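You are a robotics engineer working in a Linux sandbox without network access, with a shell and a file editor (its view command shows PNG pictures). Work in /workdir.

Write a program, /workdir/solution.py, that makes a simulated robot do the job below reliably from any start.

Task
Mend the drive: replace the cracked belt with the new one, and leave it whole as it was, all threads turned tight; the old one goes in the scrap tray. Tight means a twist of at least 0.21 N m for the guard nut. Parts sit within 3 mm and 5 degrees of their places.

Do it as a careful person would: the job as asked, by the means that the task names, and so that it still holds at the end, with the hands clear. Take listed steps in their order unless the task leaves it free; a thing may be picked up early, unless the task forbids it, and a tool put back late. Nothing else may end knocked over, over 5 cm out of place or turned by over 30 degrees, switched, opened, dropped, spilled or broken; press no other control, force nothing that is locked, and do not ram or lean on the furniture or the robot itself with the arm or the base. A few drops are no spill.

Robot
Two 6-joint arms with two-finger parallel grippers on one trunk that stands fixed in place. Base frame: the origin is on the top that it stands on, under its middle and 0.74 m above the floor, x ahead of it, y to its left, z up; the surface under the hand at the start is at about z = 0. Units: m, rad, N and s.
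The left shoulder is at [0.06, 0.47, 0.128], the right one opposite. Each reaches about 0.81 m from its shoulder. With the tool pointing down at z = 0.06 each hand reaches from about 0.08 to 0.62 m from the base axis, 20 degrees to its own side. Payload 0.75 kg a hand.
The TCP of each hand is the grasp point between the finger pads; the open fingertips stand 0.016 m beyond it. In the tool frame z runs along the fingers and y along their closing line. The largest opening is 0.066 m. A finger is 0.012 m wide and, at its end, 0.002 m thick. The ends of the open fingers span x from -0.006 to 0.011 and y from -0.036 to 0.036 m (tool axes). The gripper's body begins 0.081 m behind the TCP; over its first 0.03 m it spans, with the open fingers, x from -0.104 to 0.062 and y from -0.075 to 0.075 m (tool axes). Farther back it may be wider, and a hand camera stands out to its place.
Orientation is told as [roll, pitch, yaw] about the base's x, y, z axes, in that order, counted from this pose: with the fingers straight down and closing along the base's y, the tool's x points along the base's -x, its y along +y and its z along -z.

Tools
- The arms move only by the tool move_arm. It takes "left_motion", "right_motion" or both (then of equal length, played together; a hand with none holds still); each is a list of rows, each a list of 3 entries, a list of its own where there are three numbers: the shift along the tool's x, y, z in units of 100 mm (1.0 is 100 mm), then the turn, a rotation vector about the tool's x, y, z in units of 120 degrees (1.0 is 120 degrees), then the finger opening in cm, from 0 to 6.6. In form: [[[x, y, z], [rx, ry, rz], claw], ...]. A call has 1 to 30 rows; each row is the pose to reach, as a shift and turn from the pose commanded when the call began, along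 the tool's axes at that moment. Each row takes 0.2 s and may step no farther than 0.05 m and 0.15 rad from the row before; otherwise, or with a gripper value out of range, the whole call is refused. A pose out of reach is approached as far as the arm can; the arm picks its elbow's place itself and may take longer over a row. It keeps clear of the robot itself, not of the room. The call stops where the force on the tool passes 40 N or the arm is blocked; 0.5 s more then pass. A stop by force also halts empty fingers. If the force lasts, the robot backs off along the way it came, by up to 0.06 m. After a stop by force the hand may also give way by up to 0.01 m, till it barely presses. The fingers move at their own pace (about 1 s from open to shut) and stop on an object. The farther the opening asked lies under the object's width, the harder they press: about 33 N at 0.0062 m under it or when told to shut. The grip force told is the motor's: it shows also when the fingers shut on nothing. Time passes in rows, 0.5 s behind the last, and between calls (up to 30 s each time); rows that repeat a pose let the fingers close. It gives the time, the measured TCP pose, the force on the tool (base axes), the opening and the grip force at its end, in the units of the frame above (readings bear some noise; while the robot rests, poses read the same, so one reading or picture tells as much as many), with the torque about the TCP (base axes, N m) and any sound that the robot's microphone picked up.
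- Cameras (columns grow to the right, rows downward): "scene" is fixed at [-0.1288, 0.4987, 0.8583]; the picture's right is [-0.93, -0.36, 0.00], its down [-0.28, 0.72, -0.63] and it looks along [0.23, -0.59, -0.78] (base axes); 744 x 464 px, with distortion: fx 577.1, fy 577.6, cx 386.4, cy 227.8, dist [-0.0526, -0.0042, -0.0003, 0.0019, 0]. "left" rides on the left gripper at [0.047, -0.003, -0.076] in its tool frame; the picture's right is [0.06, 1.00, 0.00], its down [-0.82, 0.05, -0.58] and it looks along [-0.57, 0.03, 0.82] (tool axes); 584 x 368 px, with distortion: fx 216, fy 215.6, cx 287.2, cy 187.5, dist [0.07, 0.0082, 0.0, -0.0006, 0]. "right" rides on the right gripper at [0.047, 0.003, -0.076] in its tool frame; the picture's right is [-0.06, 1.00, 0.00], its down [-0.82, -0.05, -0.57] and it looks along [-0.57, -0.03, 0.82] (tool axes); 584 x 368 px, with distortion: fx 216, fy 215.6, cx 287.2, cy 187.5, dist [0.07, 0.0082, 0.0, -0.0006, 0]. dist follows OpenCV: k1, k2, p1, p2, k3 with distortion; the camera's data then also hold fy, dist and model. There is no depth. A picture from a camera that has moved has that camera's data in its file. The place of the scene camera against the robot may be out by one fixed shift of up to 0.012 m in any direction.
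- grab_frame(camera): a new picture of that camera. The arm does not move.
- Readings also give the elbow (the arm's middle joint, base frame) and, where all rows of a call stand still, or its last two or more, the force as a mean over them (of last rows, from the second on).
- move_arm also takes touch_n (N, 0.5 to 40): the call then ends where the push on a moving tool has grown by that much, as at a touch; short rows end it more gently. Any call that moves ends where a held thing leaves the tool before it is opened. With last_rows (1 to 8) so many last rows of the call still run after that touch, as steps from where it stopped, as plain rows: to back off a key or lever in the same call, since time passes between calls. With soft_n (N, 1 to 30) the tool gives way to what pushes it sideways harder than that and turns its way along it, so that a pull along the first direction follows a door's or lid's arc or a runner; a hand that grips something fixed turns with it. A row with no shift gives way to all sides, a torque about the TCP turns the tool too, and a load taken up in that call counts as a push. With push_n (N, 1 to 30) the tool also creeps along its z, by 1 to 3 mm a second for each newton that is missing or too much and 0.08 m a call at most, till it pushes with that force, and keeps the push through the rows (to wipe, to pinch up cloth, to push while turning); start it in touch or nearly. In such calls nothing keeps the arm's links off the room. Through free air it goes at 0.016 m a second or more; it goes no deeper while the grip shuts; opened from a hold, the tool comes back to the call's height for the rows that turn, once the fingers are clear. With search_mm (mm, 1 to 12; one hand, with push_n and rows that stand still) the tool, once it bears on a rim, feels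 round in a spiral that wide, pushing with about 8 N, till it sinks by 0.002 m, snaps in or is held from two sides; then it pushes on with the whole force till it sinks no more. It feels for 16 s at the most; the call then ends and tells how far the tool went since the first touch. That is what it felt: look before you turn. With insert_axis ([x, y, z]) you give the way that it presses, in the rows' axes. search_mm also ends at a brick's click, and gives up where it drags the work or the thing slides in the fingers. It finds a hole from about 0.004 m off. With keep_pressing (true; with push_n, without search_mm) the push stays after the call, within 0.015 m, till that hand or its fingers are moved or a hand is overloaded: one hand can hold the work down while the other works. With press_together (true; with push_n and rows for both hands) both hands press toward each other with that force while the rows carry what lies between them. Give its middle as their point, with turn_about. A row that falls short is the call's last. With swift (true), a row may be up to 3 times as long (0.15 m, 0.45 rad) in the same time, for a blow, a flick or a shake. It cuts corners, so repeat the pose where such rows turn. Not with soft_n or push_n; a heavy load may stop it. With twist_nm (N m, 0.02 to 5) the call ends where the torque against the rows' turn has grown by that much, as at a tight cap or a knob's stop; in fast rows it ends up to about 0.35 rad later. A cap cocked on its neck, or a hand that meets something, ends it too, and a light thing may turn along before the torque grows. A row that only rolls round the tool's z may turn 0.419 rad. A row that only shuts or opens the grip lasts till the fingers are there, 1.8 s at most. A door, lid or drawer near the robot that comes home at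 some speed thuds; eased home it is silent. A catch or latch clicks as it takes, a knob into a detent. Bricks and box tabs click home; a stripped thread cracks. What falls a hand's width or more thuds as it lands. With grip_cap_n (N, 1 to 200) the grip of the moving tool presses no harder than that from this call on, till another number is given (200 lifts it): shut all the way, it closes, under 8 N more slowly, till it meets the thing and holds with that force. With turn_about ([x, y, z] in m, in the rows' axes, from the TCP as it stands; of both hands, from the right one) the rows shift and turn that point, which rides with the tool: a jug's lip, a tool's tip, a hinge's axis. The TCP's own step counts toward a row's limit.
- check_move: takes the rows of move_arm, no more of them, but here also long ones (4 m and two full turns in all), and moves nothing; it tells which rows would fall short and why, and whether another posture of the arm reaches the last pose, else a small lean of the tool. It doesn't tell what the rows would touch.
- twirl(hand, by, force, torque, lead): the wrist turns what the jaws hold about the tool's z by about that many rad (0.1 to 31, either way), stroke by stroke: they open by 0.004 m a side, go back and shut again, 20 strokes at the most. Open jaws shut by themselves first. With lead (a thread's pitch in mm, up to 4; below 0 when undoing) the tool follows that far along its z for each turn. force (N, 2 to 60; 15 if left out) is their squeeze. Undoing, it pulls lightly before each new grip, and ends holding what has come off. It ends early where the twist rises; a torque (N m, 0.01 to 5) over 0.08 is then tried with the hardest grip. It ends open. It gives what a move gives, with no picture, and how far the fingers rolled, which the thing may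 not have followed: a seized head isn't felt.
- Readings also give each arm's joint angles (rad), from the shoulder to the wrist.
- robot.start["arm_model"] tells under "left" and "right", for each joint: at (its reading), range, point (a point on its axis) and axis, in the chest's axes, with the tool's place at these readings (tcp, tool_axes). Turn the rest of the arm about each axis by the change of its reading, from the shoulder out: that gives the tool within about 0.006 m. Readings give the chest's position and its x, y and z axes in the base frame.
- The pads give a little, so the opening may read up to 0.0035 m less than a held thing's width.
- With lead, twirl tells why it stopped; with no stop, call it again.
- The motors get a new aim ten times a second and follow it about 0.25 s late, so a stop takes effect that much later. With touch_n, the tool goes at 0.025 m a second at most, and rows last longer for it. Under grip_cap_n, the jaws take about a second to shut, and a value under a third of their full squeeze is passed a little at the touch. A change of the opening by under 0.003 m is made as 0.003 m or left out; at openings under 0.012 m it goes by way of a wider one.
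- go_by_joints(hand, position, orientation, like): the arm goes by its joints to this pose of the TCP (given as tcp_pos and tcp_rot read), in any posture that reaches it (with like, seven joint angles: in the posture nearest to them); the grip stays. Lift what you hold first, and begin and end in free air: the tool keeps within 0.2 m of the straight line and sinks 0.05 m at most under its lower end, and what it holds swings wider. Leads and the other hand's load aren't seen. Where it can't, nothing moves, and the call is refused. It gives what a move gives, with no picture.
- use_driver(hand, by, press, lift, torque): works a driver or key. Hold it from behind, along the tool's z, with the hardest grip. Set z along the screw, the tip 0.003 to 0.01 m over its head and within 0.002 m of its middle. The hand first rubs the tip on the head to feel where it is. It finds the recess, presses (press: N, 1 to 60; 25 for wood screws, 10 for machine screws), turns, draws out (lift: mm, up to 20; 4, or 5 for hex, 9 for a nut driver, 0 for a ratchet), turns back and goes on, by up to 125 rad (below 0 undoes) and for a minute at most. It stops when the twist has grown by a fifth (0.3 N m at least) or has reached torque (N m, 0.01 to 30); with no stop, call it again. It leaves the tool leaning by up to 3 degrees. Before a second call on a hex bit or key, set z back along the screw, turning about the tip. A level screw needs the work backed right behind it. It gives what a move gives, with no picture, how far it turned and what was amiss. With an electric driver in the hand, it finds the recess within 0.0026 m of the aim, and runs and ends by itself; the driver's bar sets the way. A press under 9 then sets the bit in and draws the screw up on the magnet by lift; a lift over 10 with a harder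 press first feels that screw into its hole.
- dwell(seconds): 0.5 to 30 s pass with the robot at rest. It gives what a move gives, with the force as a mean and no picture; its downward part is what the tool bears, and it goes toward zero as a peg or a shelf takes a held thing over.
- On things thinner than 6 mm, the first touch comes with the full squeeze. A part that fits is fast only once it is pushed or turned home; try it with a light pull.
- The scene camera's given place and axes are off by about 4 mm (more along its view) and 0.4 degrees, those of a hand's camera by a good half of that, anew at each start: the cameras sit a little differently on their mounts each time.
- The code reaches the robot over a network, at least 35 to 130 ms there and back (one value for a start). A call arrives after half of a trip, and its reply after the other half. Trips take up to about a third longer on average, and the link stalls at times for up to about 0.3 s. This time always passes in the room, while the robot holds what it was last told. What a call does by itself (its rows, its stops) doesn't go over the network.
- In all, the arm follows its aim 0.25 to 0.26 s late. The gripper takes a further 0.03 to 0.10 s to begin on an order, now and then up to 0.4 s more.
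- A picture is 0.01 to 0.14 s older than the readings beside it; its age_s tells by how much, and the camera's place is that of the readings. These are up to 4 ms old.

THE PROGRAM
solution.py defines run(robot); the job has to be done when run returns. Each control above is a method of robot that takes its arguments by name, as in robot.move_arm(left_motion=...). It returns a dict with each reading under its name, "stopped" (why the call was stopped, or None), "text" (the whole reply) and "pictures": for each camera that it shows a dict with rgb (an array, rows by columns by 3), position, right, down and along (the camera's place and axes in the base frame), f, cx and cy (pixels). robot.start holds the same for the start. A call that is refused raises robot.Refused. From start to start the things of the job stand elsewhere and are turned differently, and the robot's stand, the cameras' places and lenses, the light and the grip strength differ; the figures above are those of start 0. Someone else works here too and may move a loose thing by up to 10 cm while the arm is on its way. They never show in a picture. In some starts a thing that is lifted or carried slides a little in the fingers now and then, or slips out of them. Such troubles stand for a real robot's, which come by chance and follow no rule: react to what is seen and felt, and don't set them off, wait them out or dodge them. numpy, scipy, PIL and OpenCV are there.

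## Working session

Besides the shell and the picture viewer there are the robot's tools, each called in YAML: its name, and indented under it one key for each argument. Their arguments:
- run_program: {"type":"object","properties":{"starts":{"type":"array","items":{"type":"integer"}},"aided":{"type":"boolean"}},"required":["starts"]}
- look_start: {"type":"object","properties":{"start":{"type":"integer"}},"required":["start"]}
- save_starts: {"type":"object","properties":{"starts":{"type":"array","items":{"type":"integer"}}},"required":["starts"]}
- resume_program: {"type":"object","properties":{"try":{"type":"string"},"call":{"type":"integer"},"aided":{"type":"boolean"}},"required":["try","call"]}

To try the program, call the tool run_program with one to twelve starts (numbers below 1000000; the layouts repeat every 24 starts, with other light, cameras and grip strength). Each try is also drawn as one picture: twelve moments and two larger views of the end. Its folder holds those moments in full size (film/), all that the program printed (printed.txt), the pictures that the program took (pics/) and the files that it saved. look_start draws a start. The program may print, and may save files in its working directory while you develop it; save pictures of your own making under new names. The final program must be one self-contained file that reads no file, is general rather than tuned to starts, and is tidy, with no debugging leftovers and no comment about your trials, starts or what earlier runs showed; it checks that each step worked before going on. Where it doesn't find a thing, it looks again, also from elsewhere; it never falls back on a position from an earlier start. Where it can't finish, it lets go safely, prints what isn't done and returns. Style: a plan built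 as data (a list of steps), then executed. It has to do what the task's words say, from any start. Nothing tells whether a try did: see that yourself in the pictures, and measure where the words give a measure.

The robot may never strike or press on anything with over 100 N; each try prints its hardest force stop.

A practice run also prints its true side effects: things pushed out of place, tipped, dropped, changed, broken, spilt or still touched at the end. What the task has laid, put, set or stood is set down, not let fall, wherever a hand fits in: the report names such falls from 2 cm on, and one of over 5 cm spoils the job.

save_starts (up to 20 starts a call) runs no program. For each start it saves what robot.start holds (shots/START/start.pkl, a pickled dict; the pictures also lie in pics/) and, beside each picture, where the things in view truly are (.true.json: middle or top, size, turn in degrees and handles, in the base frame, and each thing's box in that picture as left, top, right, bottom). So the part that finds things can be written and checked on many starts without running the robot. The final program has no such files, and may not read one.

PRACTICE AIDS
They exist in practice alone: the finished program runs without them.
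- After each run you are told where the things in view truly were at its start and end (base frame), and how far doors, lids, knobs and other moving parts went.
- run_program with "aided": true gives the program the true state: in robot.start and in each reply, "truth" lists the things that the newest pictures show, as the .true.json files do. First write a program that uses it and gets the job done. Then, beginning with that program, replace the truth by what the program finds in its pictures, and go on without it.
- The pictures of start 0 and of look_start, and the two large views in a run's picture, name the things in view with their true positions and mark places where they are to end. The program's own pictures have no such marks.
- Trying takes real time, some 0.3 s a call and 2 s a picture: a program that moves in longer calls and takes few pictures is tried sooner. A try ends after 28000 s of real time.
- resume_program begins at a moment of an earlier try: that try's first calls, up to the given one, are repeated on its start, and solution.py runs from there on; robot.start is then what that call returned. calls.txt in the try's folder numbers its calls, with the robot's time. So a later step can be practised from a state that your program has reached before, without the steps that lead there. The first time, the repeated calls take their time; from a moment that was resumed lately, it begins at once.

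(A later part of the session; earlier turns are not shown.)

```bash
cd /workdir; cat src/g_bench*
```

```text
# ---------------------------------------------------------------- where there is room

HOVER = 35 * MM
HIGHEST = 0.31
CLUTTER_HEIGHT = 0.28
# The cost of coming within so many mm above and beside known and unknown things.
SOLID_MARGINS = [(5, 0, 0), (1, 5, 8), (0.3, 10, 16), (0.1, 18, 28)]
CLUTTER_MARGINS = [(0.5, 10, 0), (0.2, 15, 20), (0.05, 15, 48)]


def grown(values, radius):
    size = 2 * round(radius / GRID) + 1
    return cv2.dilate(values.astype(np.float32), cv2.getStructuringElement(cv2.MORPH_ELLIPSE, (size, size)))


def cell_of(points):
    index = ((points[..., :2] - CELLS[0, 0]) / GRID + 0.5).astype(int)
    return np.clip(index[..., 0], 0, CELLS.shape[0] - 1), np.clip(index[..., 1], 0, CELLS.shape[1] - 1)


def leaning_board(cells):
    """The heights of an unknown thing over some cells, were it a board that faces the robot and leans back."""
    def front(axes, depth):
        local = cells @ axes
        return local[local[:, 0] < local[:, 0].min() + depth]

    axes = max((rot([0, 0, yaw])[:2, :2] for yaw in np.arange(-40, 41, 2) * DEG), key=lambda R: len(front(R, 0.04)))
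    (near, right), (_, left) = front(axes, 0.1).min(0), front(axes, 0.1).max(0)
    depth, across = np.moveaxis(CELLS @ axes, -1, 0)
    inside = (right < across) & (across < left) & (depth < (cells @ axes)[:, 0].max())
    return inside * np.maximum(2.5 * (depth - near), 0)


def hand_probes(claw, load=None, held=None):
    """Points on a hand with open fingers, and on a load that it holds."""
    finger = FINGER.probes + [0, claw / 2, 0]
    return np.vstack([PALM.probes, finger, finger * [1, -1, 1]] + ([apply(held, load.shape.probes)] if load else []))


def strain(arm, T):
    """How awkward a tool pose is for an arm; infinite where it cannot work."""
    _, reach, _, _, _, swing = arm.polar(T @ flat(z=-HAND_LENGTH))
    stretch = max(arm.stretch(T), arm.stretch(raised(T, HOVER)))
    if stretch > 0.592 or reach < 0.15 or abs(swing) > 166 * DEG:
        return np.inf
    return 2 * ramp(stretch, 0.44, 0.592) ** 2 + 2 * ramp(reach, 0.24, 0.15) ** 2 + 0.1 * swing ** 2 + tilt(T)


class Bench(Scene):
    """The scene with a map of the table: where it is blank, and where unknown things stand."""

    def __init__(self):
        super().__init__()
        self.clutter = np.zeros(CELLS.shape[:2])
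        self.blank = self.clutter > 0

    def map_table(self, pictures):
        votes = np.zeros((3, *CELLS.shape[:2]))
        for picture in pictures:
            grey, top = picture.image.mean(-1), picture.image.max(-1)
            grain = np.abs(cv2.GaussianBlur(grey, (0, 0), 1) - cv2.GaussianBlur(grey, (0, 0), 3)) / (grey + 0.1)
            blank = (grey > 0.42) & (picture.image.min(-1) > 0.85 * top) & (grain < 0.022)
            floor = (picture.image[..., 1] > 1.15 * picture.image[..., 0]) & (grey < 0.5)
            seen = top_view(picture, blank + 2.0 * floor, 0, self.placed())
            slant = length(CELLS - picture.camera[:2, 3]) / picture.camera[2, 3]
            weight = (slant < 1.7) / (1 + slant ** 2) ** 2
            votes += weight * np.array([np.abs(seen - 1) < 0.3, seen > 1.7, np.isfinite(seen)])
        floor, blank = votes[1] > 0.5 * votes[2], votes[0] > 0.65 * votes[2]
        floor = grown(ndimage.binary_opening(floor, iterations=4), 16 * MM) > 0
        known = grown(heights(self.placed(), CELLS), 12 * MM) > 0
        patches, _ = ndimage.label((votes[2] > 0) & ~blank & ~floor & ~known)
        large = np.bincount(patches.ravel()) > 40
        patches, _ = ndimage.label(-grown(-grown((patches > 0) & large[patches], 44 * MM), 36 * MM) > 0)
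        mounds = 4 * GRID * ndimage.distance_transform_edt(patches)
        boards = [leaning_board(CELLS[patches == k]) for k in np.unique(patches[mounds > CLUTTER_HEIGHT])]
        self.clutter = np.minimum(np.max([mounds, *boards], 0), CLUTTER_HEIGHT)
        self.blank = np.pad((((votes[2] > 0) | known) & ~floor & (self.clutter == 0))[1:-1, 1:-1], 1)

    def hazard(self, but=()):
        """A function that tells how near probes on the tool come to anything, at each of some tool poses."""
        solid = heights(self.placed(but), CELLS)
        layers = [(weight, grown(np.where(tops > 0, tops + above * MM, -1), beside * MM))
                  for tops, margins in ((solid, SOLID_MARGINS), (self.clutter, CLUTTER_MARGINS))
                  for weight, above, beside in margins]

        def rate(poses, probes):
            points = probes @ np.swapaxes(poses[:, :3, :3], 1, 2) + poses[:, None, :3, 3]
            cells = cell_of(points)
            touches = [(weight, (points[..., 2] < tops[cells]).sum(1)) for weight, tops in layers]
            underground = (points[..., 2] < -2 * MM).any(1)
            return sum(weight * np.log2(1 + count) / 2 for weight, count in touches) + 5 * underground
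        return rate

    def route(self, arm, goal):
        """The polar corners of a short way to goal that keeps clear of everything."""
        start, end = arm.polar(arm.pose()), arm.polar(goal)
        rate = self.hazard([arm.load])
        probes = hand_probes(max(arm.claw, arm.gap), arm.load, arm.load and inv(arm.pose()) @ arm.load.pose())
        low, routes = max(start[2], end[2]), []
        levels = np.arange(low, max(low, HIGHEST) + 0.02, 0.03)
        for z, first, last, detour, turned in product(levels, (0, 0.3), (1, 0.7), (0, -0.07, 0.07, -0.15), (0.5, 0, 1)):
            corners = start + np.outer([first, 0.5, last, 1], end - start)
            corners[:3, 2] = z
            corners[1, 1] = max(corners[1, 1] + detour, 0.18)
            corners[:3, 5] = start[5] + (end - start)[5] * np.interp([first, 0.5, last], [0, 0.5, 1], [0, turned, 1])
            corners[:3, 5] += (turned != 0.5) * (start[0] + (end - start)[0] * turned - corners[:3, 0]) * [0, 1, 0]
            poses = arm.way(corners, 25 * MM)
            stretch = arm.stretch(poses)
            if stretch.max() < max(0.595, stretch[0]) + MM and np.abs(corners[:, 5]).max() < 172 * DEG:
                routes.append((len(poses) * 0.1 + rate(poses, probes).sum(), corners))
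        if not routes:
            raise Trouble(f"the {arm.side} arm has no way there")
        return min(routes, key=lambda route: route[0])[1]

    def easiest(self, choices, but, claw, load=None):
        """The choice with the least strain and hazard among (choice, arm, tool poses, extra cost)."""
        rate, rated = self.hazard(but), []
        for choice, arm, poses, extra in choices:
            probes = hand_probes(claw, load, load and inv(arm.pose()) @ load.pose())
            cost = extra + sum(strain(arm, T) for T in poses)
            if np.isfinite(cost):
                rated.append((cost + rate(np.array(poses), probes).sum(), choice))
        if not rated:
            raise Trouble("no hand reaches there")
        return min(rated, key=lambda entry: entry[0])[1]

    def parking(self, arm, part, grip, reserved=()):
        """A blank place on the table for a part, as near to where it is as there is room."""
        taken = heights(self.placed([part]) + list(reserved), CELLS) > 0
        room = np.minimum(ndimage.distance_transform_edt(~taken), ndimage.distance_transform_edt(self.blank) + 3) * GRID
        spots = CELLS[::2, ::2][room[::2, ::2] > 30 * MM]
        spots = spots[np.abs(length(spots - arm.shoulder[:2]) - 0.33) < 0.15]
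        crowded = ramp(ndimage.distance_transform_edt(self.clutter < 0.08) * GRID, 0.14, 0.03)
        now, choices = part.pose(), []
        bearings = np.arctan2(*(spots - arm.shoulder[:2]).T[::-1])
        journey = 3 * length(spots - now[:2, 3]) + 0.8 * np.abs(bearings - arm.polar(now)[0])
        for turn in np.arange(-90, 91, 15) * DEG if part.span else [0]:
            yaw = heading(now) + turn
            covered = cell_of(spots[:, None] + apply(flat(yaw=yaw), part.shape.probes)[:, :2])
            free = room[covered].min(1)
            cost = journey + 0.3 * abs(turn) + 2 * crowded[covered].max(1) + 1.5 * ramp(free, 40 * MM, 18 * MM) ** 2
            for k in np.flatnonzero(free > 18 * MM):
                choices.append((cost[k], flat(*spots[k], 0, yaw if part.span else bearings[k])))
        choices.sort(key=lambda choice: choice[0])
        return self.easiest([(T, arm, [T @ grip], cost) for cost, T in choices[:600]], [part], part.claw)
```

```bash
cd /workdir; cat src/h_job*
```

```text
# ---------------------------------------------------------------- the job

REST = np.array([0, 0.25, HIGHEST, 0, 0, 0])
TABLE_MIDDLE = flat(0.15)
HIGH_VIEWS = [(0.22, 0.28, 0), (0.30, 0.29, 80), (0.30, 0.29, -80)]
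LOW_VIEWS = [(0.28, 0.19, 30), (0.36, 0.19, -25), (0.45, 0.18, 0)]
PULLEY_VIEWS = [(0.28, 0.18, 0), (0.36, 0.17, 0), (0.3, 0.2, 30)]
SHELVES = np.array([0, 8, 18, 50, 108]) * MM
SLIDES = [(1, 0), (3, 0), (3, -10 * DEG), (3, 10 * DEG), (3, -20 * DEG), (3, 20 * DEG)]
NUDGES = np.array([[0, 0], [0, 0], [0, 1.5], [0, -1.5], [1.5, 0], [-1.5, 0]]) * MM
SMALL_END = flat(PULLEYS["small"][0] * MM)
PITCH = 1.25 * MM
THREAD = 5.6 * 2 * np.pi
FREE_NUT = 7 * MM
TIGHT = 0.21


class Job(Bench):
    def __init__(self, robot):
        super().__init__()
        self.arms = [Arm(robot, self.belief, side) for side in ("left", "right")]
        self.add(Body, "stand", STAND).put(None, np.eye(4), np.zeros(6))
        self.drive, self.wheels = self.add(Part, "drive", DRIVE), self.add(Body, "pulleys", WHEELS)
        self.guard = self.add(Guard, "guard", GUARD).belongs(self.drive, 0, 90).mount()
        self.nuts = [self.add(Nut, name, NUT).belongs(self.drive, x, 108).mount()
                     for name, x in (("first nut", -STUD_X), ("second nut", STUD_X))]
        self.flanges = [self.add(Flange, size + " flange", FLANGES[size]).belongs(self.wheels, x, 73).mount()
                        for size, (x, _) in PULLEYS.items()]
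        self.old_belt = self.add(Belt, "cracked belt", BELT).belongs(self.wheels, 0, 56).mount()
        self.new_belt = self.add(NewBelt, "new belt", BELT).belongs(self.wheels, 0, 56)
        self.tray = self.add(Tray, "scrap tray", TRAY)
        self.near, self.far = self.arms
        self.bad_views = []

    def named(self, name):
        return next(body for body in self.bodies if body.name == name)

    # ---- looking

    def landmarks(self):
        mounted = [part for part in (self.guard, *self.nuts) if part.parent is part.owner]
        if self.guard not in mounted:
            mounted = [part for part in (*self.flanges, self.old_belt, self.new_belt) if part.parent is part.owner]
        return [self.drive, *mounted]

    def look(self, arm, *parts, rough=(), picture=None):
        """Correct the belief by a picture; returns how well it shows the parts, or 0 if they are not there."""
        others = [body for body in self.landmarks() if body not in parts]
        shares = self.match(arm, picture or arm.picture(), [*parts, *others], rough, parts)
        return min(shares[body] for body in parts or shares) if shares else 0

    def guess(self, arm, picture, part, parent, seat, sigma):
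        """Try whether a picture shows a part at about some place."""
        part.put(parent, seat, part.doubt(sigma))
        if not self.look(arm, part, picture=picture):
            part.parent = part.seat = None
        return part.is_placed()

    def spot(self, arm, picture, part, levels=(0.0,), allowed=True):
        """Seek a part in a picture, lying on one of some levels."""
        placed = self.placed([part])
        support = heights(placed, CELLS)
        for z in levels:
            here = allowed & (np.abs(support - z) < MM) & (length(CELLS - arm.pose()[:2, 3]) < 0.3)
            for T in likenesses(picture, part.shape, part.paint, z, placed, here) if here.any() else []:
                if self.guess(arm, picture, part, None, T, spread(10, 0, 0, 6)):
                    return True
        return False

    def spot_drive(self, arm, picture):
        nearby = length(CELLS - arm.pose()[:2, 3]) < 0.3
        for T in likenesses(picture, GUARD, YELLOW, self.guard.place[2, 3], self.placed(), nearby):
            self.drive.put(None, T @ inv(self.guard.place), spread(50, 0, 0, 10))
            if self.look(arm, self.guard, rough=[self.drive, self.guard], picture=picture):
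                return True
            self.drive.seat = None
        return False

    def sweep(self, around=None):
        """Bring a hand to one viewpoint after another, first those near a place."""
        views = [(arm, arm.cartesian([[-side * bearing * DEG, reach, 0.3, 0, 0, swing * DEG]]))
                 for arm, side in zip(self.arms, (1, -1)) if not arm.load for bearing in (100, 70, 40, 10, -30)
                 for reach, swing in ((0.22, 0), (0.34, 70), (0.34, -70), (0.42, 0))]
        if around is not None:
            views.sort(key=lambda view: length(apply(view[1][0], [-0.05, 0, 0.3]) - around))
        for arm, view in views:
            if self.hazard()(view, hand_probes(arm.claw))[0] < 0.5:
                self.travel(arm, view[0])
                yield arm

    def find(self, part):
        """Look for a part whose place is not known, from more and more viewpoints and in a growing circle."""
        if part.is_placed():
            return
        for number, arm in enumerate(self.sweep(part.last_place)):
            picture = arm.picture()
            if part.last_place is None:
                self.spot(arm, picture, part)
            elif not (part.is_near_home(part.last_place)
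                      and self.guess(arm, picture, part, part.owner, part.place, spread(1.5, 5, 3, 1))):
                circle = length(CELLS - part.last_place[:2]) < 0.13 + 0.02 * number
                self.spot(arm, picture, part, SHELVES, circle & (self.clutter < 0.05))
            if part.is_placed():
                return
        raise Trouble(f"the {part.name} is nowhere to be seen")

    def sees(self, arm, part):
        picture = arm.picture()
        return self.look(arm, part, picture=picture) or self.look(arm, part, rough=[part], picture=picture)

    def confirm(self, arm, part, loose=False):
        """Make sure that a part is where it should be; if not, a loose one has to be found anew."""
        if not self.sees(arm, part):
            self.bad_views.append(arm.pose())
            if loose or not part.parent:
                part.lose()
            raise Trouble(f"the {part.name} is not where it was")

    def sees_load(self, arm):
        """Measure anew how the load lies in the fingers; False if it cannot be made out."""
        part, picture, belief = arm.load, arm.picture(), self.belief
        before = best = part.seat, belief.mean, belief.cov
        record = 0
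        for scale, lean in SLIDES:
            if record < 0.8:
                part.seat, belief.mean, belief.cov = before
                part.slide(scale, lean)
                share = self.look(arm, part, picture=picture)
                if share > record + 0.1:
                    record, best = share, (part.seat, belief.mean, belief.cov)
        part.seat, belief.mean, belief.cov = best
        return record > 0

    def check_load(self, arm):
        if not self.sees_load(arm):
            raise Trouble(f"the {arm.load.name} does not lie in the fingers as it should")

    # ---- moving

    def go(self, arm, goal, pace, **options):
        self.pass_along(arm, [arm.polar(goal)], pace=pace, **options)

    def pass_along(self, arm, corners, **options):
        if not arm.move(corners, **options):
            raise Trouble(f"the {arm.side} arm was stopped: {arm.stopped}")

    def travel(self, arm, goal):
        for other in self.arms:
            if other is not arm and length(other.polar(other.pose()) - REST) > 0.2:
                self.pass_along(other, self.route(other, other.cartesian([REST])[0]))
        self.pass_along(arm, self.route(arm, goal))

    def hop(self, arm, goal):
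        """Go to a polar pose at the greater of the two heights."""
        corners = np.array([arm.polar(arm.pose()), goal, goal])
        corners[:2, 2] = corners[:, 2].max()
        self.pass_along(arm, corners)

    def rise(self, arm, height, pace=5 * MM):
        """Draw the tool straight up, as far as the arm reaches."""
        goal = raised(arm.pose(), height)
        while arm.stretch(goal) > 0.598 and goal[2, 3] > arm.pose()[2, 3] + 2 * MM:
            goal = raised(goal, -2 * MM)
        for _ in range(4):
            self.go(arm, goal, pace, wound=0)
            if arm.pose()[2, 3] > goal[2, 3] - 6 * MM:
                return
        raise Trouble(f"the {arm.side} arm does not come up")

    def sink(self, arm, goal, force=10, lowest=-5 * MM, until=lambda: False):
        """Lower the tool along goal's vertical till it bears with that force; returns how high over goal it is."""
        aim = arm.aim()[2, 3] - goal[2, 3]
        while True:
            height = arm.pose()[2, 3] - goal[2, 3]
            lag = height - aim
            if arm.force[2] > force and lag > 0.5 * MM or lag > 15 * MM or height < lowest or until():
                return height
            aim -= 3.5 * MM if height > 3 * MM else 2 * MM
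            if not arm.feel([raised(goal, aim)]):
                return arm.pose()[2, 3] - goal[2, 3]

    # ---- handling

    def reach_for(self, part, arms, goals=lambda grip: []):
        """Set the open fingers round a part, with a grip that also suits the poses that goals gives for it."""
        self.find(part)
        choices = []
        for arm, grip, turn in product(arms, part.grips, part.turns):
            T = spun(part.pose() @ grip, turn)
            failed = sum(length(offset(T, view) * [1, 1, 0, 0.03, 0.03, 0.03]) < 0.02 for view in self.bad_views)
            choices.append(((arm, grip, turn), arm, [T, *goals(grip)], 4 * abs(turn) * (part.span > 0) + failed))
        arm, grip, turn = self.easiest(choices, [part, self.old_belt, self.wheels], part.claw)

        def target():
            return spun(part.pose() @ grip, turn)

        arm.claw = part.claw
        self.travel(arm, raised(target(), HOVER))
        self.confirm(arm, part)
        self.go(arm, raised(target(), 0.6 * HOVER), 8 * MM)
        self.go(arm, target(), 6 * MM)
        for _ in range(2):
            arm.trim(target(), 1.2 * MM, 2.5 * MM if isinstance(part, Belt) else 1.3 * MM)
            self.confirm(arm, part)
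            if length(offset(target(), arm.pose())[:2]) < 2.5 * MM:
                break
        return arm, grip, turn

    def pick_up(self, arm, part, grip, turn):
        arm.set_claw(0)
        if not 0.5 * part.width < arm.gap < part.width + 3 * MM:
            self.bad_views.append(arm.pose())
            self.open_and_rise(arm, part)
            raise Trouble(f"the fingers did not get hold of the {part.name}")
        tool = arm.pose()
        slip = offset(inv(tool) @ spun(part.pose(), turn, tool[:3, 3]) @ grip)
        part.put(arm, nudge(slip * [1, 0, 1, 0, 1, 0]) @ inv(grip), part.doubt(IN_HAND / 2))
        arm.load, part.grip = part, grip
        self.rise(arm, 40 * MM)
        self.check_load(arm)

    def take(self, part, arms, goals=lambda grip: []):
        """Grip a part and lift it clear; returns the arm that has it."""
        if part.parent not in self.arms:
            arm, grip, turn = self.reach_for(part, arms, goals)
            self.pick_up(arm, part, grip, turn)
        return part.parent

    def open_and_rise(self, arm, part):
        arm.load = None
        arm.set_claw(part.claw)
        self.rise(arm, HOVER, 8 * MM)

    def let_go(self, arm, parent, z, sigma):
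        """Open the fingers, leaving the load level on its support, and see where it has come to lie."""
        part = arm.load
        arm.relax()
        T = part.pose() if parent is None else inv(parent.pose()) @ part.pose()
        part.put(parent, flat(*T[:2, 3], z, heading(T)), part.doubt(sigma))
        self.open_and_rise(arm, part)
        if not self.sees(arm, part):
            self.rise(arm, HOVER, 8 * MM)
            self.confirm(arm, part, loose=True)

    def tool_for(self, arm, T):
        """The tool's pose that puts its load at T."""
        return T @ inv(arm.load.pose()) @ arm.pose()

    def set_down(self, arm, place, parent=None, hover=HOVER):
        self.travel(arm, self.tool_for(arm, raised(place(), hover)))
        seen = self.sees_load(arm)
        if parent:
            self.confirm(arm, parent)
        if seen:
            self.go(arm, self.tool_for(arm, raised(place(), 8 * MM)), 8 * MM)
        if self.sink(arm, self.tool_for(arm, place()), 6) > 6 * MM and seen:
            self.blank = self.blank & (length(CELLS - place()[:2, 3]) > 0.04)
            raise Trouble(f"something is in the way of the {arm.load.name}")
        self.let_go(arm, parent, place()[2, 3], spread(2, 0, 0, 2))

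    def park(self, arm):
        part, reserved = arm.load, []
        if self.guard.parent is self.drive:
            facing = min(Guard.grips, key=lambda grip: strain(arm, self.guard.pose() @ grip))
            reserved = [(GUARD, self.parking(arm, self.guard, facing))]
        spot = self.parking(arm, part, inv(part.pose()) @ arm.pose(), reserved)
        self.set_down(arm, lambda: spot)

    def line_up(self, arm, goal, side, along, lean):
        """Bring the load to where goal says, measuring it in the fingers on the way."""
        self.check_load(arm)
        self.go(arm, goal(), 7 * MM)
        for _ in range(2):
            arm.trim(goal(), side, along, 2.5 * MM, lean)
            self.check_load(arm)
            if length(offset(goal(), arm.pose())[:2]) < 1.5 * min(side, along):
                return

    def back_out(self, arm):
        arm.relax()
        self.rise(arm, arm.load.entry + 12 * MM - arm.load.off_home()[2])

    def insert(self, arm, rest=0.0):
        """Lower the load onto its pin or pins till it is at rest over its place; returns the tool's pose there."""
        part = arm.load
        turn = self.easiest([(turn, arm, [self.tool_for(arm, spun(part.home(), turn))], 0) for turn in part.turns],
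                            [part], part.claw)

        def goal(shift, height):
            return self.tool_for(arm, spun(part.home(), turn) @ flat(*shift, height))

        self.travel(arm, goal(NUDGES[0], part.entry + 25 * MM))
        for shift in NUDGES:
            self.line_up(arm, lambda: goal(shift, part.entry + 4 * MM), part.play, part.play, 1.2 * DEG)
            self.sink(arm, goal(shift, rest))
            self.sees_load(arm)
            if part.over_home() < rest + 0.35 * (part.entry - rest):
                return goal(shift, rest)
            self.back_out(arm)
        raise Trouble(f"the {part.name} does not go into its place")

    def leave_at_home(self, arm):
        """Let go of a fitted part and check that it sits in its place."""
        part = arm.load
        self.let_go(arm, part.owner, part.place[2, 3], spread(0.7, 2, 1.5, 0.5))
        if part.over_home() > 0.45 * part.entry:
            raise Trouble(f"the {part.name} does not sit in its place")
        part.mount()

    def spin(self, arm, nut, angle, **options):
        """Turn a nut by about an angle, stroke by stroke; ends with open fingers, or early where it is stopped."""
        shut, clear = nut.width - 9 * MM, nut.width + 9 * MM
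        room = arm.roll_room()[::int(np.sign(angle))]
        stroke = room[1] - room[0]
        arm.roll([(room[0], 0, nut.claw)])
        for left in range(int(np.ceil(angle / stroke)), 0, -1):
            advance = stroke / (2 * np.pi) * PITCH
            arm.roll([(0, 0, shut), (stroke, advance, shut)], **options)
            stopped = arm.stopped
            arm.roll([(0, 0, clear)] + [(-stroke, 0, clear)] * (left > 1 and not stopped))
            if stopped:
                return

    def tighten(self, arm, nut):
        """Turn a nut on in small steps till it takes well over the twist asked for; False if it runs freely."""
        def twist():
            arm.roll([(5 * DEG, 0, arm.claw)] * 2)
            return -arm.torque @ arm.pose()[:3, 2]

        arm.roll([(arm.roll_room().mean() - 50 * DEG, 0, nut.width + 9 * MM)])
        idle, before = np.mean([twist() for _ in range(4)]), 0
        arm.set_claw(0)
        for count in range(14):
            now = twist() - idle
            tight = (before + now) / 2 > TIGHT + 0.07
            if tight or count > 2 and max(before, now) < 0.08:
                break
            before = now
        arm.roll([(-2 * DEG, 0, 0), (-2 * DEG, 0, nut.width + 9 * MM)])
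        return tight

    # ---- the steps

    def survey(self):
        """Find the drive, the tray and the new belt, learn both arms' errors from them, and map the table."""
        views = []

        def record(arm):
            views.append((arm, arm.picture()))
            arm.find_mount([picture for other, picture in views if other is arm])
            views[-1][1].camera = arm.eye()
            return views[-1][1]

        def study(arm, rough=()):
            picture = record(arm)
            if self.look(arm, rough=rough, picture=picture):
                for part in (self.tray, self.new_belt):
                    if not part.is_placed():
                        self.spot(arm, picture, part)

        def draw_map():
            for arm, picture in views:
                picture.camera = arm.pose(joints=picture.joints) @ arm.mount
            self.map_table([picture for _, picture in views])

        for arm, side in zip(self.arms, (1, -1)):
            for swing in (70, -60):
                self.hop(arm, REST + [0, 0, 0, 0, 0, side * swing * DEG])
                record(arm)
        for arm in self.arms:
            if not self.drive.is_placed():
                self.hop(arm, arm.viewpoint(TABLE_MIDDLE, *HIGH_VIEWS[0]))
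                self.spot_drive(arm, record(arm))
        if not (self.drive.is_placed() or any(self.spot_drive(arm, record(arm)) for arm in self.sweep())):
            raise Trouble("the drive is nowhere to be seen")
        self.near, self.far = sorted(self.arms, key=lambda arm: arm.stretch(self.drive.pose()))
        for arm in (self.near, self.far):
            for k, details in enumerate(HIGH_VIEWS):
                self.hop(arm, arm.viewpoint(self.drive.pose(), *details))
                study(arm, [] if k else [self.drive, self.guard])
            self.hop(arm, arm.viewpoint(self.drive.pose(), *HIGH_VIEWS[0]))
        draw_map()
        for arm, details in product((self.far, self.near), LOW_VIEWS):
            self.travel(arm, arm.cartesian([arm.viewpoint(self.drive.pose(), *details)])[0])
            study(arm)
        self.find(self.tray)
        self.find(self.new_belt)
        draw_map()

    def unscrew(self, nut):
        self.find(nut)
        if nut.parent is self.drive:
            arm, grip, _ = self.reach_for(nut, [self.near])
            for _ in range(3):
                self.spin(arm, nut, -(THREAD + np.pi) * max(0, 1 - nut.off_home()[2] / FREE_NUT) - np.pi)
                arm.roll([(arm.roll_room().mean(), 0, nut.claw)])
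                nut.put(self.drive, raised(nut.place, FREE_NUT), spread(0.3, 3, 0.5, 0))
                self.confirm(arm, nut)
                if nut.off_home()[2] > FREE_NUT - 0.8 * MM:
                    break
            turn = heading(arm.pose()) - heading(nut.pose() @ grip)
            arm.trim(spun(nut.pose() @ grip, turn), 1 * MM, 1 * MM)
            self.pick_up(arm, nut, grip, turn)
        self.take_off(nut)

    def take_off(self, part):
        self.park(self.take(part, self.arms))

    def inspect_pulleys(self):
        """Find out which way round the pulleys sit."""
        for details in PULLEY_VIEWS:
            self.travel(self.near, self.near.cartesian([self.near.viewpoint(self.drive.pose(), *details)])[0])
            picture = self.near.picture()
            for yaw in (0, np.pi):
                self.wheels.put(self.drive, flat(yaw=yaw), np.zeros(6))
                if self.look(self.near, *self.flanges, picture=picture):
                    return
        raise Trouble("the pulleys are not where they should be")

    def scrap(self, belt):
        def place(grip, yaw):
            """The belt's pose in the tray, with room for the outer finger."""
            return self.tray.pose() @ flat(0, 0, 8 * MM, yaw) @ flat(0, -12 * MM * np.sign(grip[1, 3]))

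        def easier(grip, arms):
            return min((0, np.pi), key=lambda yaw: min(strain(arm, place(grip, yaw) @ grip) for arm in arms))

        self.find(self.tray)
        arm = self.take(belt, self.arms, lambda grip: [place(grip, easier(grip, self.arms)) @ grip])
        yaw = easier(belt.grip, [arm])
        self.set_down(arm, lambda: place(belt.grip, yaw), self.tray, 55 * MM)

    def fit_belt(self, belt):
        """Dip the belt's small end round its pulley, draw it snug there, and lower the large end."""
        arm = self.take(belt, self.arms, lambda grip: [belt.home() @ grip] * 2)

        def goal(x, y, z, pitch):
            """The tool's pose with the belt's small end so many mm off its place, and pitched there in degrees."""
            off = nudge([x * MM, y * MM, z * MM, 0, pitch * DEG, 0])
            return self.tool_for(arm, belt.home() @ SMALL_END @ off @ inv(SMALL_END))

        def pull():
            return arm.force @ belt.home()[:3, 0]

        self.travel(arm, goal(0, 0, 39, 0))
        for y in (0, 0, 1.5, -1.5):
            self.line_up(arm, lambda: goal(7, y, 23, 7), 0.6 * MM, 2.5 * MM, 0.9 * DEG)
            self.sink(arm, goal(7, y, 9, 7), lowest=2 * MM)
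            arm.feel([goal(4, y, 9, 7)])
            drag = max(pull(), 3)
            for x in np.arange(2.5, -6, -1.5):
                if not arm.feel([goal(x, y, 9, 7)]) or pull() > drag + 5:
                    break
            arm.relax()
            self.check_load(arm)
            x, y, z = (inv(belt.home() @ SMALL_END) @ belt.pose() @ SMALL_END)[:3, 3] / MM
            if z < 16 and abs(x) < 5:
                arm.feel([goal(x, y, 8, 5.5), goal(x, y, 4, 2.5)], 1.2 * MM)
                if self.work_down(arm, goal(x, y, 0, 0)):
                    return self.leave_at_home(arm)
            self.back_out(arm)
        raise Trouble(f"the {belt.name} does not go over the pulleys")

    def work_down(self, arm, goal):
        """Press the hooked belt down, swinging it about the small pulley till it drops round the large one."""
        centre = (arm.load.home() @ SMALL_END)[:3, 3]
        for swing in np.array([0, 2, 4]) * DEG:
            if swing:
                pressing = raised(goal, arm.aim()[2, 3] - goal[2, 3])
                arm.feel([spun(pressing, angle, centre) for angle in (swing, -swing, 0)], 0.4 * MM)
            self.sink(arm, goal)
            self.sees_load(arm)
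            if arm.load.over_home() < 10 * MM:
                return True
        return False

    def fit_flange(self, flange):
        arm = self.take(flange, self.arms)
        arm.heard = ""
        self.sink(arm, self.insert(arm), 36, until=lambda: "snap" in arm.heard)
        if "snap" not in arm.heard:
            arm.send([(np.zeros(6), 0)] * 6, push_n=30)
        if "snap" not in arm.heard:
            raise Trouble(f"the {flange.name} does not snap home")
        self.leave_at_home(arm)

    def fit_guard(self, guard):
        arm = self.take(guard, self.arms, lambda grip: [guard.home() @ grip])
        self.insert(arm)
        self.leave_at_home(arm)

    def screw_on(self, nut):
        self.find(nut)
        off_thread = nut.parent is not self.drive or nut.off_home()[2] > FREE_NUT + 3 * MM
        if off_thread:
            arm = self.take(nut, [self.near])
            self.insert(arm, FREE_NUT)
            arm.relax()
            nut.put(self.drive, raised(nut.place, FREE_NUT), spread(0.3, 1, 0.5, 0))
            self.open_and_rise(arm, nut)
        arm, grip, _ = self.reach_for(nut, [self.near])
        if off_thread:
            self.spin(arm, nut, THREAD - 2.5 * np.pi, twist_nm=0.3)
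        for _ in range(10):
            self.spin(arm, nut, 3 * np.pi, twist_nm=0.14, rate=0.25)
            tight = self.tighten(arm, nut)
            if tight or arm.pose()[2, 3] < (nut.home() @ grip)[2, 3] - 3 * MM:
                break
        arm.roll([(arm.roll_room().mean(), 0, nut.claw)])
        nut.put(self.drive, nut.place, spread(0.3, 3, 0.5, 0))
        self.open_and_rise(arm, nut)
        self.confirm(arm, nut, loose=not tight)
        if not tight or nut.off_home()[2] > 0.6 * FREE_NUT:
            raise Trouble(f"the {nut.name} is not tight")
        nut.mount()

    def clear_hands(self):
        for arm in self.arms:
            self.travel(arm, arm.cartesian([REST])[0])

    # ---- when a step fails

    def recover(self):
        """Empty the hands and get them off the work: what is on its pins stays there, anything else is parked."""
        for arm in self.arms:
            part = arm.load
            if part and arm.gap < 0.4 * part.width:
                part.lose()
                arm.load = None
            arm.relax()
            if arm.load and part.is_near_home(part.pose()[:3, 3]) and part.over_home() < part.entry - 3 * MM:
                part.hand_to(part.owner, part.doubt(spread(1, 3, 2, 1)))
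                arm.load = None
            if not arm.load:
                arm.set_claw(np.clip(arm.gap + 10 * MM, max(arm.claw, 20 * MM), OPEN))
            if arm.pose()[2, 3] < 0.2:
                self.rise(arm, 30 * MM)
            if arm.load:
                self.park(arm)

    def unload(self):
        """Set down what a hand still holds right where it is."""
        for arm in self.arms:
            if arm.load:
                part = arm.load
                self.sink(arm, raised(arm.pose(), TIP - arm.pose()[2, 3]), 6, 0)
                part.lose()
                self.open_and_rise(arm, part)


PLAN = [("look over the table", Job.survey),
        ("take off the first nut", Job.unscrew, "first nut"),
        ("take off the second nut", Job.unscrew, "second nut"),
        ("take off the guard", Job.take_off, "guard"),
        ("look at the pulleys", Job.inspect_pulleys),
        ("take off the large flange", Job.take_off, "large flange"),
        ("take off the small flange", Job.take_off, "small flange"),
        ("put the cracked belt in the scrap tray", Job.scrap, "cracked belt"),
        ("fit the new belt", Job.fit_belt, "new belt"),
        ("press on the large flange", Job.fit_flange, "large flange"),
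        ("press on the small flange", Job.fit_flange, "small flange"),
        ("put on the guard", Job.fit_guard, "guard"),
        ("screw the first nut tight", Job.screw_on, "first nut"),
        ("screw the second nut tight", Job.screw_on, "second nut"),
        ("take the hands away", Job.clear_hands)]
WAY_OUT = [("empty the hands", Job.recover), ("set down what is held", Job.unload), PLAN[-1]]
TRIES = 5


def attempt(robot, job, step, again=False):
    """Do one step; False if it did not work."""
    title, action, *names = step
    try:
        if again:
            job.recover()
        action(job, *map(job.named, names))
        return True
    except (Trouble, robot.Refused) as trouble:
        print(f"{title}: {trouble}")
        return False


def carry_out(robot, job, steps):
    for number, step in enumerate(steps):
        if not any(attempt(robot, job, step, again=count > 0) for count in range(TRIES)):
            for last in WAY_OUT:
                attempt(robot, job, last)
            print("Not done: " + "; ".join(title for title, *_ in steps[number:]))
            return
    print("The belt is replaced and the drive is whole again.")


def run(robot):
    carry_out(robot, Job(robot), PLAN)
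```

```bash
cd /workdir; cat src/e_models.py src/f_sight.py; cat dev/b.sh dev/ctx.sh dev/tz.sh; ls dev
```

```text
# ---------------------------------------------------------------- the parts

STUD_X = 112
PULLEYS = {"large": (-52, 32), "small": (60, 22)}
BELT_LEAN = np.arcsin(10 / 112)


def belt_pieces():
    """The belt as a ring of short pieces round the pulleys' places; its toothed inside is not traced."""
    (x0, r0), (x1, r1) = PULLEYS.values()
    side = np.pi / 2 - BELT_LEAN
    corners = [(x0, r0 - 2, a) for a in np.linspace(side, 2 * np.pi - side, 13)]
    corners += [(x1, r1 - 2, a) for a in np.linspace(-side, side, 9)]
    pieces = []
    for thickness, traced in ((0.5, True), (3.5, False)):
        posts = [np.array([[x + r * np.cos(a), r * np.sin(a), z] for r in (outer - thickness, outer) for z in (0, 15)])
                 for x, outer, a in corners]
        pieces += [(np.vstack([a, b]) * MM, DARK, traced) for a, b in zip(posts, posts[1:] + posts[:1])]
    return pieces


DRIVE = Shape([box((-160, -135), (-50, 50), (0, 4), DARK), box((135, 160), (-50, 50), (0, 4), DARK),
               box((-135, 135), (-50, 50), (0, 4), DARK, 0, False),
               box((-135, 135), (-46, 46), (4, 46), DARK, 0, False), box((-137, 137), (-51.6, 51.6), (46, 50), METAL)]
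              + [disc(x, radius, z, METAL, 6, False) for x in (-STUD_X, STUD_X)
                 for radius, z in ((7, (50, 105)), (4, (105, 122)))])
WHEELS = Shape([disc(x, radius - less, z, METAL, 16, False) for x, radius in PULLEYS.values()
                for less, z in ((0, (52, 56)), (6, (56, 73)))])
GUARD = Shape([box((-128, 128), (-39, 39), (15, 18), YELLOW), box((-128, 128), (-41, -38), (0, 18), YELLOW, 1.2),
               box((-128, 128), (38, 41), (0, 18), YELLOW, 1.2), box((-25, 25), (-7, 7), (18, 40), DARK, 3)])
NUT = Shape([disc(0, 14.5, (6, 18), DARK), disc(0, 9, (0, 6), DARK, 16)])
FLANGES = {size: Shape([disc(0, radius, (0, 3), RED), disc(0, 11.8, (3, 18), RED, 16)])
           for size, (_, radius) in PULLEYS.items()}
BELT = Shape(belt_pieces())
TRAY = Shape([box((-120, 120), (-75, 75), (0, 8), RED)]
             + [box((-120, 120), (63 * sign, 75 * sign), (8, 45), RED) for sign in (-1, 1)]
             + [box((108 * sign, 120 * sign), (-75, 75), (8, 45), RED) for sign in (-1, 1)])
MAST = np.vstack([disc(x, 21, (z, z), DARK, 12)[0] for x, z in ((0, 90), (-185, 600))]), DARK, False
STAND = Shape([MAST, disc(0, 45, (0, 50), LIGHT, 16, False), disc(0, 38, (50, 115), DARK, 12, False)]
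              + [solid for y in (-470, 470) for solid in (
                  disc(60, 105, (0, 20), DARK, 12, False, y), disc(60, 62, (20, 80), DARK, 12, False, y),
                  disc(60, 50, (80, 150), DARK, 12, False, y),
                  box((-110, 60), (y - 45, y + 45), (0, 60), DARK, 0, False))])
ALL_ROUND = np.arange(0, 360, 15) * DEG
PADS = flat(z=8 * MM)
IN_HAND = np.array([1 * MM, 0.3 * MM, 1 * MM, 0.8 * DEG, 3 * DEG, 0.8 * DEG])


class Part(Body):
    """A loose thing.

    It is known by its paint, and held across its width by the tool at one of grips, spun by one of turns and first
    opened to claw. It meets its pins at entry over its place and has play on them; its ends lie span from its middle.
    """
    paint, turns, span = DARK, [0.0], 0.0
    owner = place = last_place = None

    def belongs(self, owner, x, z):
        self.owner, self.place = owner, flat(x * MM, 0, z * MM)
        return self

    def home(self):
        return self.owner.pose() @ self.place

    def mount(self):
        self.put(self.owner, self.place, spread(0.15, 0.1, 0.05, 0.05))
        return self

    def off_home(self):
        return offset(inv(self.home()) @ self.pose())

    def is_near_home(self, point):
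        return self.owner is not None and length((point - self.home()[:3, 3])[:2]) < 12 * MM

    def over_home(self):
        """How high the part's higher end is over its place."""
        return self.off_home()[2] + self.span * abs(self.off_home()[4])

    def doubt(self, sigma):
        """The standard deviations of a pose without the turn, where the part is round."""
        return sigma * [1, 1, 1, 1, 1, self.span > 0]

    def slide(self, scale, lean=0.0):
        """Allow for a slide between the pads, starting from a guessed lean."""
        pads = inv(self.seat) @ PADS
        self.seat = self.seat @ pads @ nudge([0, 0, 0, 0, lean, 0]) @ inv(pads)
        R, point = pads[:3, :3], pads[:3, 3]
        axes = np.block([[R, np.cross(point, R.T).T], [0 * R, R]])
        self.belief.loosen(self.slots, axes * self.doubt(scale * IN_HAND))

    def lose(self):
        self.last_place, self.parent, self.seat = self.pose()[:3, 3], None, None


class Nut(Part):
    width, claw, entry, play, turns = 29 * MM, 45 * MM, 14 * MM, 1 * MM, ALL_ROUND
    grips = [grip_at(z=21 * MM)]


class Flange(Part):
    width, claw, entry, play, turns, paint = 23 * MM, 40 * MM, 10 * MM, 0.8 * MM, ALL_ROUND, RED
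    grips = [grip_at(z=23.5 * MM)]


class Guard(Part):
    width, claw, entry, play, span, paint = 14 * MM, 36 * MM, 17 * MM, 0.6 * MM, STUD_X * MM, YELLOW
    grips = [grip_at(z=38 * MM, yaw=yaw) for yaw in (0, np.pi)]


class Belt(Part):
    width, claw, entry, span, turns = 2.2 * MM, 20 * MM, 17 * MM, 80 * MM, [0.0, -12 * DEG, 12 * DEG]
    grips = [grip_at(x * MM, side * (24 - x * np.tan(BELT_LEAN)) * MM, 19 * MM, yaw - side * BELT_LEAN)
             @ pose(rotation=rot([0, -lean * DEG, 0]))
             for x, yaw in ((24, np.pi), (-2, 0)) for side in (-1, 1) for lean in (0, 8, 15)]


class NewBelt(Belt):
    paint = GREEN


class Tray(Part):
    span, paint = 120 * MM, RED


# ---------------------------------------------------------------- seeing

GRID = 4 * MM
CELLS = np.stack(np.meshgrid(np.arange(-0.3, 0.7, GRID), np.arange(-0.75, 0.75, GRID), indexing="ij"), -1)
GOOD_SHARE = 0.7


def top_view(picture, values, z, placed, paint=None):
    """A map of a picture's values on the level plane z.

    It is nan where the fingers or placed shapes show, but for what lies under the plane and has another paint.
    """
    coarse = np.stack(np.meshgrid(np.arange(1.5, picture.width, 4), np.arange(1.5, picture.height, 4)), -1)
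    eye, rays = picture.camera[:3, 3], picture.rays(coarse)
    distance, painted = cast(placed, eye, rays)
    covered = np.isfinite(distance) & ((eye[2] + distance * rays[:, 2] > z) | (painted == paint))
    covered = cv2.resize(np.float32(covered).reshape(coarse.shape[:2]), picture.rgb.shape[1::-1]) + picture.hidden
    values = np.where(cv2.dilate(covered, np.ones((9, 9))) > 0.5, np.nan, values).astype(np.float32)
    return picture.sample(picture.project(np.dstack([CELLS, np.full(CELLS.shape[:2], z)])), values, np.nan)


def likenesses(picture, shape, paint, z, placed, allowed=1.0):
    """The level poses at height z where a picture shows most of a paint on a shape and least around it."""
    seen = top_view(picture, paints(picture.image)[..., paint], z + shape.middle[2], placed, paint)
    size = int(shape.radius / GRID) + 8
    across = np.arange(-2 * size, 2 * size + 1) * GRID / 2
    outside = heights([(shape, np.eye(4))], np.stack(np.meshgrid(across, across, indexing="ij"), -1)) == 0
    apart = ndimage.distance_transform_edt(outside) * GRID / 2
    yaws, scores = np.arange(0, 360, 6) if shape.radius > 0.06 else [0], []
    for yaw in yaws:
        turned = ndimage.rotate(apart, yaw, reshape=False, order=1, cval=1)[::2, ::2]
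        on, off = [band / band.sum() for band in (turned < 3 * MM, (turned > 11 * MM) & (turned < 26 * MM))]
        scores.append(cv2.filter2D(np.nan_to_num(seen), -1, on) - cv2.filter2D(np.nan_to_num(seen, nan=0.3), -1, off))
    scores, best = np.array(scores) * allowed, []
    while len(best) < 3 and scores.max() > 0.15:
        k, i, j = np.unravel_index(scores.argmax(), scores.shape)
        best.append(flat(*CELLS[i, j], z, yaws[k] * DEG))
        alike = np.abs(wrap(np.array(yaws) - yaws[k], 360)) < 60
        scores[alike] *= length(CELLS - CELLS[i, j]) > 0.04
    return best


class Scene:
    """The bodies on the table, and how pictures correct what is known of them."""

    def __init__(self):
        self.belief = Belief()
        self.bodies = []

    def add(self, kind, *details):
        self.bodies.append(kind(self.belief, *details))
        return self.bodies[-1]

    def known(self, but=()):
        return [body for body in self.bodies if body.is_placed() and body not in but]

    def placed(self, but=()):
        return [(body.shape, body.pose()) for body in self.known(but)]

    def match(self, arm, picture, wanted, rough=(), needed=()):
        """Correct the belief by those wanted bodies that the picture shows about where they should be.

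        Returns the share of the outline found of each. Nothing is corrected unless the needed ones are among them.
        """
        wanted = [body for body in wanted if body.is_placed()]
        while wanted:
            mean, cov, seen = fit(self.belief, arm, picture, self.known(), wanted, [b for b in rough if b in wanted])
            misfits = [body for body, (size, share) in seen.items() if size > 15 and share < GOOD_SHARE]
            worst = min(misfits, key=lambda body: seen[body][1], default=None)
            if worst in needed or any(seen[body][0] < 40 for body in needed):
                break
            if worst is None:
                self.belief.mean, self.belief.cov = mean, cov
                return {body: share for body, (size, share) in seen.items() if size > 15}
            wanted.remove(worst)
        picture.camera = arm.eye()
        return {}
#!/bin/bash
# usage: b.sh [RUN STEP [STOP [extra.py]]]  -> solution.py with development hooks;  b.sh final -> plain
cd /workdir
if [ "$1" = final ]; then cat src/[a-z]_*.py > solution.py; else
{ dev/src.sh
if [ -n "$1" ] && [ "$1" != - ]; then echo "RESUME = ('$1', '$2')"; grep "^== $2 " runs/$1/dev.txt | head -1 >&2; else echo "RESUME = None"; fi
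echo "STOP = ${3:-None}"; [ -n "$4" ] && cat $4; } > solution.py; fi
python3 -m py_compile solution.py
#!/bin/bash
# ctx.sh RUN FROMCALL TOCALL : the log between two calls
awk -v a=$2 -v b=$3 '{ if (match($0,/^  \.[0-9]+/)) n=substr($1,2)+0; else if ($1=="fit") n=int($2); if (n>=a && n<=b) print }' /workdir/runs/$1/dev.txt | sed 's/_trimmed>//; s/carry_out>//; s/, [a-z ]* 0\/0.00//g' | cut -c1-${4:-175}
#!/bin/bash
/workdir/dev/ctx.sh $1 $2 $3 200 | grep -v -E "    (fit|trim)" | awk '{ if ($1 ~ /^\./) { for(i=1;i<=NF;i++) if ($i=="Tz") tz=$(i+1); split($3,a,">"); k=substr(a[1],1,3); if (k!=l) printf " %s%s:", k, $1; l=k; printf "%s ", tz; if ($0 ~ /!!/) print "  <<" substr($0, index($0,"!!")+13, 60) } else print "\n" substr($0,1,150) }' | grep -v '^$'
again.py
an1.py
an2.py
an3.py
an4.py
b.sh
ctx.sh
devlib.py
edge0.py
explore.py
hooks.py
kin0.py
lib0.py
m1.py
m10.py
m2.py
m3.py
m4.py
m5.py
m6.py
m7.py
m8.py
m9.py
maps.py
mk.sh
mont.py
moved.py
old_solution.py
park.py
plot.py
pp.sh
replay.py
src.sh
survey0.py
t1.py
t10.py
t11.py
t12.py
t13.py
t14.py
t2.py
t3.py
t4.py
t5.py
t6.py
t7.py
t8.py
t9.py
top.py
tz.sh
vis0.py
```

```bash
cd /workdir; dev/ctx.sh 023_start21 222 245 230
```

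```text
    fit 222.1 l cracked belt 449/0.95, drive 10/0.07 
    look 0.95 arm [-0.1 -1.  -1.8  0.2 -0.   0.1] cracked belt err[ 0.1 -1.3 -0.5] 0.3 tilt 0/0.0
   cpu 6.4
== 08 fit the new belt (call 222, 472 s)
  .223 479s reach_for>travel l rows 21 [315.  465.7 305.9] F [-3.3, -0.6, -4.0] Tz -0.01 gap 20.1 
  .224 485s reach_for>travel r rows 23 [315.5  23.6  42.7] F [-3.0, -6.9, -0.1] Tz 0.0 gap 19.8 
    fit 225.1 r new belt 357/0.99, drive 129/0.96 
    look 0.99 arm [ 0.8  0.4 -0.1  0.3 -0.2 -0.1] new belt err[ 3.4  1.3 -0.5] 0.1 tilt 0/0.0
  .226 486s take>reach_for r rows 3 [312.9  23.4  33.4] F [1.3, 1.2, 2.4] Tz -0.01 gap 19.8 
  .227 488s take>reach_for r rows 6 [312.1  24.4  16.2] F [-0.1, -0.1, 10.3] Tz 0.0 gap 19.8 
    trim True [-1.4 -0.6 -0.7 -0.2  0.3  0.2] -> [-1.4 -0.6 -0.7 -0.2  0.3  0.2]
    fit 228.1 r new belt 341/0.97, drive 107/0.87 
    look 0.97 arm [ 0.3  0.3 -0.1 -0.1 -0.3 -0. ] new belt err[ 3.3  1.2 -0.5] 0.1 tilt 0/0.0
  .229 490s pick_up>set_claw r rows 1 [313.9  23.9  16. ] F [2.6, 1.1, 12.5] Tz 0.06 gap 2.2 
  .230 492s take>pick_up r rows 11 [313.3  22.4  48. ] F [0.7, -2.6, -9.4] Tz 0.05 gap 2.5 
  .231 494s take>pick_up r rows 3 [313.4  22.6  51. ] F [3.3, 6.5, -7.2] Tz 0.07 gap 2.5 
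    fit 232.1 r new belt 260/0.98, drive 51/0.88 
    look 0.98 arm [ 0.1  0.1  0.1  0.  -0.  -0.1] new belt err[ 1.4 -0.1 -1.4] 0.6 tilt 5/2.4
== 08t taken (call 232)
  .233 498s fit_belt>travel r rows 11 [ 207.9 -104.6  139. ] F [2.1, 9.8, 6.0] Tz -0.1 gap 2.2 
    fit 234.1 r new belt 340/0.46, drive 6/0.68 BAD
    look 0.00 arm [0. 0. 0. 0. 0. 0.] new belt err[ 3.9 -1.8 -6.1] 5.8 tilt 69/4.9 off[ 8.4  1.3 64.5 -1.4 -4.7 -0.7]
    fit 234.2 r new belt 286/0.34, drive 6/0.67 BAD
    look 0.00 arm [0. 0. 0. 0. 0. 0.] new belt err[ 3.9 -1.8 -6.1] 5.8 tilt 69/4.9 off[ 8.4  1.3 64.5 -1.4 -4.7 -0.7]
    fit 234.3 r new belt 418/0.67, drive 5/0.77 BAD
    look 0.00 arm [0. 0. 0. 0. 0. 0.] new belt err[ 3.8 -0.8 -6. ] 5.9 tilt 69/14.7 off[ 10.7   1.5  65.   -0.4 -14.7  -0.6]
    fit 234.4 r new belt 325/0.38, drive 6/0.68 BAD
    look 0.00 arm [0. 0. 0. 0. 0. 0.] new belt err[ 4.  -2.8 -6. ] 5.6 tilt 69/5.7 off[ 6.1  1.1 64.5 -2.4  5.2 -0.7]
    fit 234.5 r new belt 435/0.68, drive 5/0.76 BAD
    look 0.00 arm [0. 0. 0. 0. 0. 0.] new belt err[ 3.7  0.2 -5.7] 5.8 tilt 69/24.6 off[ 12.8   1.7  65.9   0.5 -24.6  -0.5]
    fit 234.6 r new belt 361/0.49, drive 6/0.68 BAD
    look 0.00 arm [0. 0. 0. 0. 0. 0.] new belt err[ 4.1 -3.7 -5.7] 5.2 tilt 69/15.5 off[ 3.8  0.9 64.8 -3.4 15.2 -0.8]
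!! TROUBLE fit the new belt the new belt does not lie in the fingers as it should
== recover (call 234)
  .235 500s recover>relax l rows 2 [315.7 466.  306.5] F [-1.4, 0.6, 0.5] Tz -0.02 gap 20.1 
  .236 502s recover>set_claw l rows 1 [315.8 466.  306.4] F [1.9, -1.2, 1.6] Tz 0.0 gap 30.1 
  .237 502s recover>relax r rows 2 [ 205.2 -106.6  136.6] F [-0.9, 4.0, 0.7] Tz -0.15 gap 2.2 
  .238 505s _recovered>recover r rows 9 [ 204.4 -109.   157.3] F [-0.5, -0.5, -2.7] Tz -0.02 gap 2.2 
  .239 507s _recovered>recover r rows 5 [ 205.8 -107.   166.2] F [2.6, 5.3, 0.5] Tz 0.02 gap 2.2 
  .240 514s set_down>travel r rows 19 [ 313.9 -490.7   81.3] F [-2.2, 0.2, 7.9] Tz -0.03 gap 3.1 !! stopped in row 19 (right hand): the force on the tool passed its limit at 47 N (the readings are from after the stop); the command
!! TROUBLE recover the right arm was stopped: stopped in row 19 (right hand): the force on the tool passed its limit at 47 N (the readings are from after the stop); the commanded pose is now the measured one
== recover (call 240)
  .241 515s recover>set_claw l rows 1 [316.  466.  305.5] F [-1.0, 0.3, -2.2] Tz 0.0 gap 40.0 
  .242 516s recover>relax r rows 2 [ 311.8 -489.2   82.7] F [-0.3, 0.9, 0.6] Tz -0.12 gap 2.5 
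  .243 519s _recovered>recover r rows 9 [ 311.4 -490.8  114.2] F [0.2, -0.2, -3.2] Tz 0.02 gap 2.2 
  .244 523s set_down>travel r rows 5 [ 307.  -510.7   75.6] F [0.9, 2.2, 1.7] Tz -0.13 gap 2.8 !! stopped in row 5 (right hand): the force on the tool passed its limit at 40 N (the readings are from after the stop); the commanded 
!! TROUBLE recover the right arm was stopped: stopped in row 5 (right hand): the force on the tool passed its limit at 40 N (the readings are from after the stop); the commanded pose is now the measured one
== recover (call 244)
  .245 524s recover>set_claw l rows 1 [316.2 466.  306.1] F [-2.3, 0.8, -1.7] Tz -0.03 gap 50.2 
```

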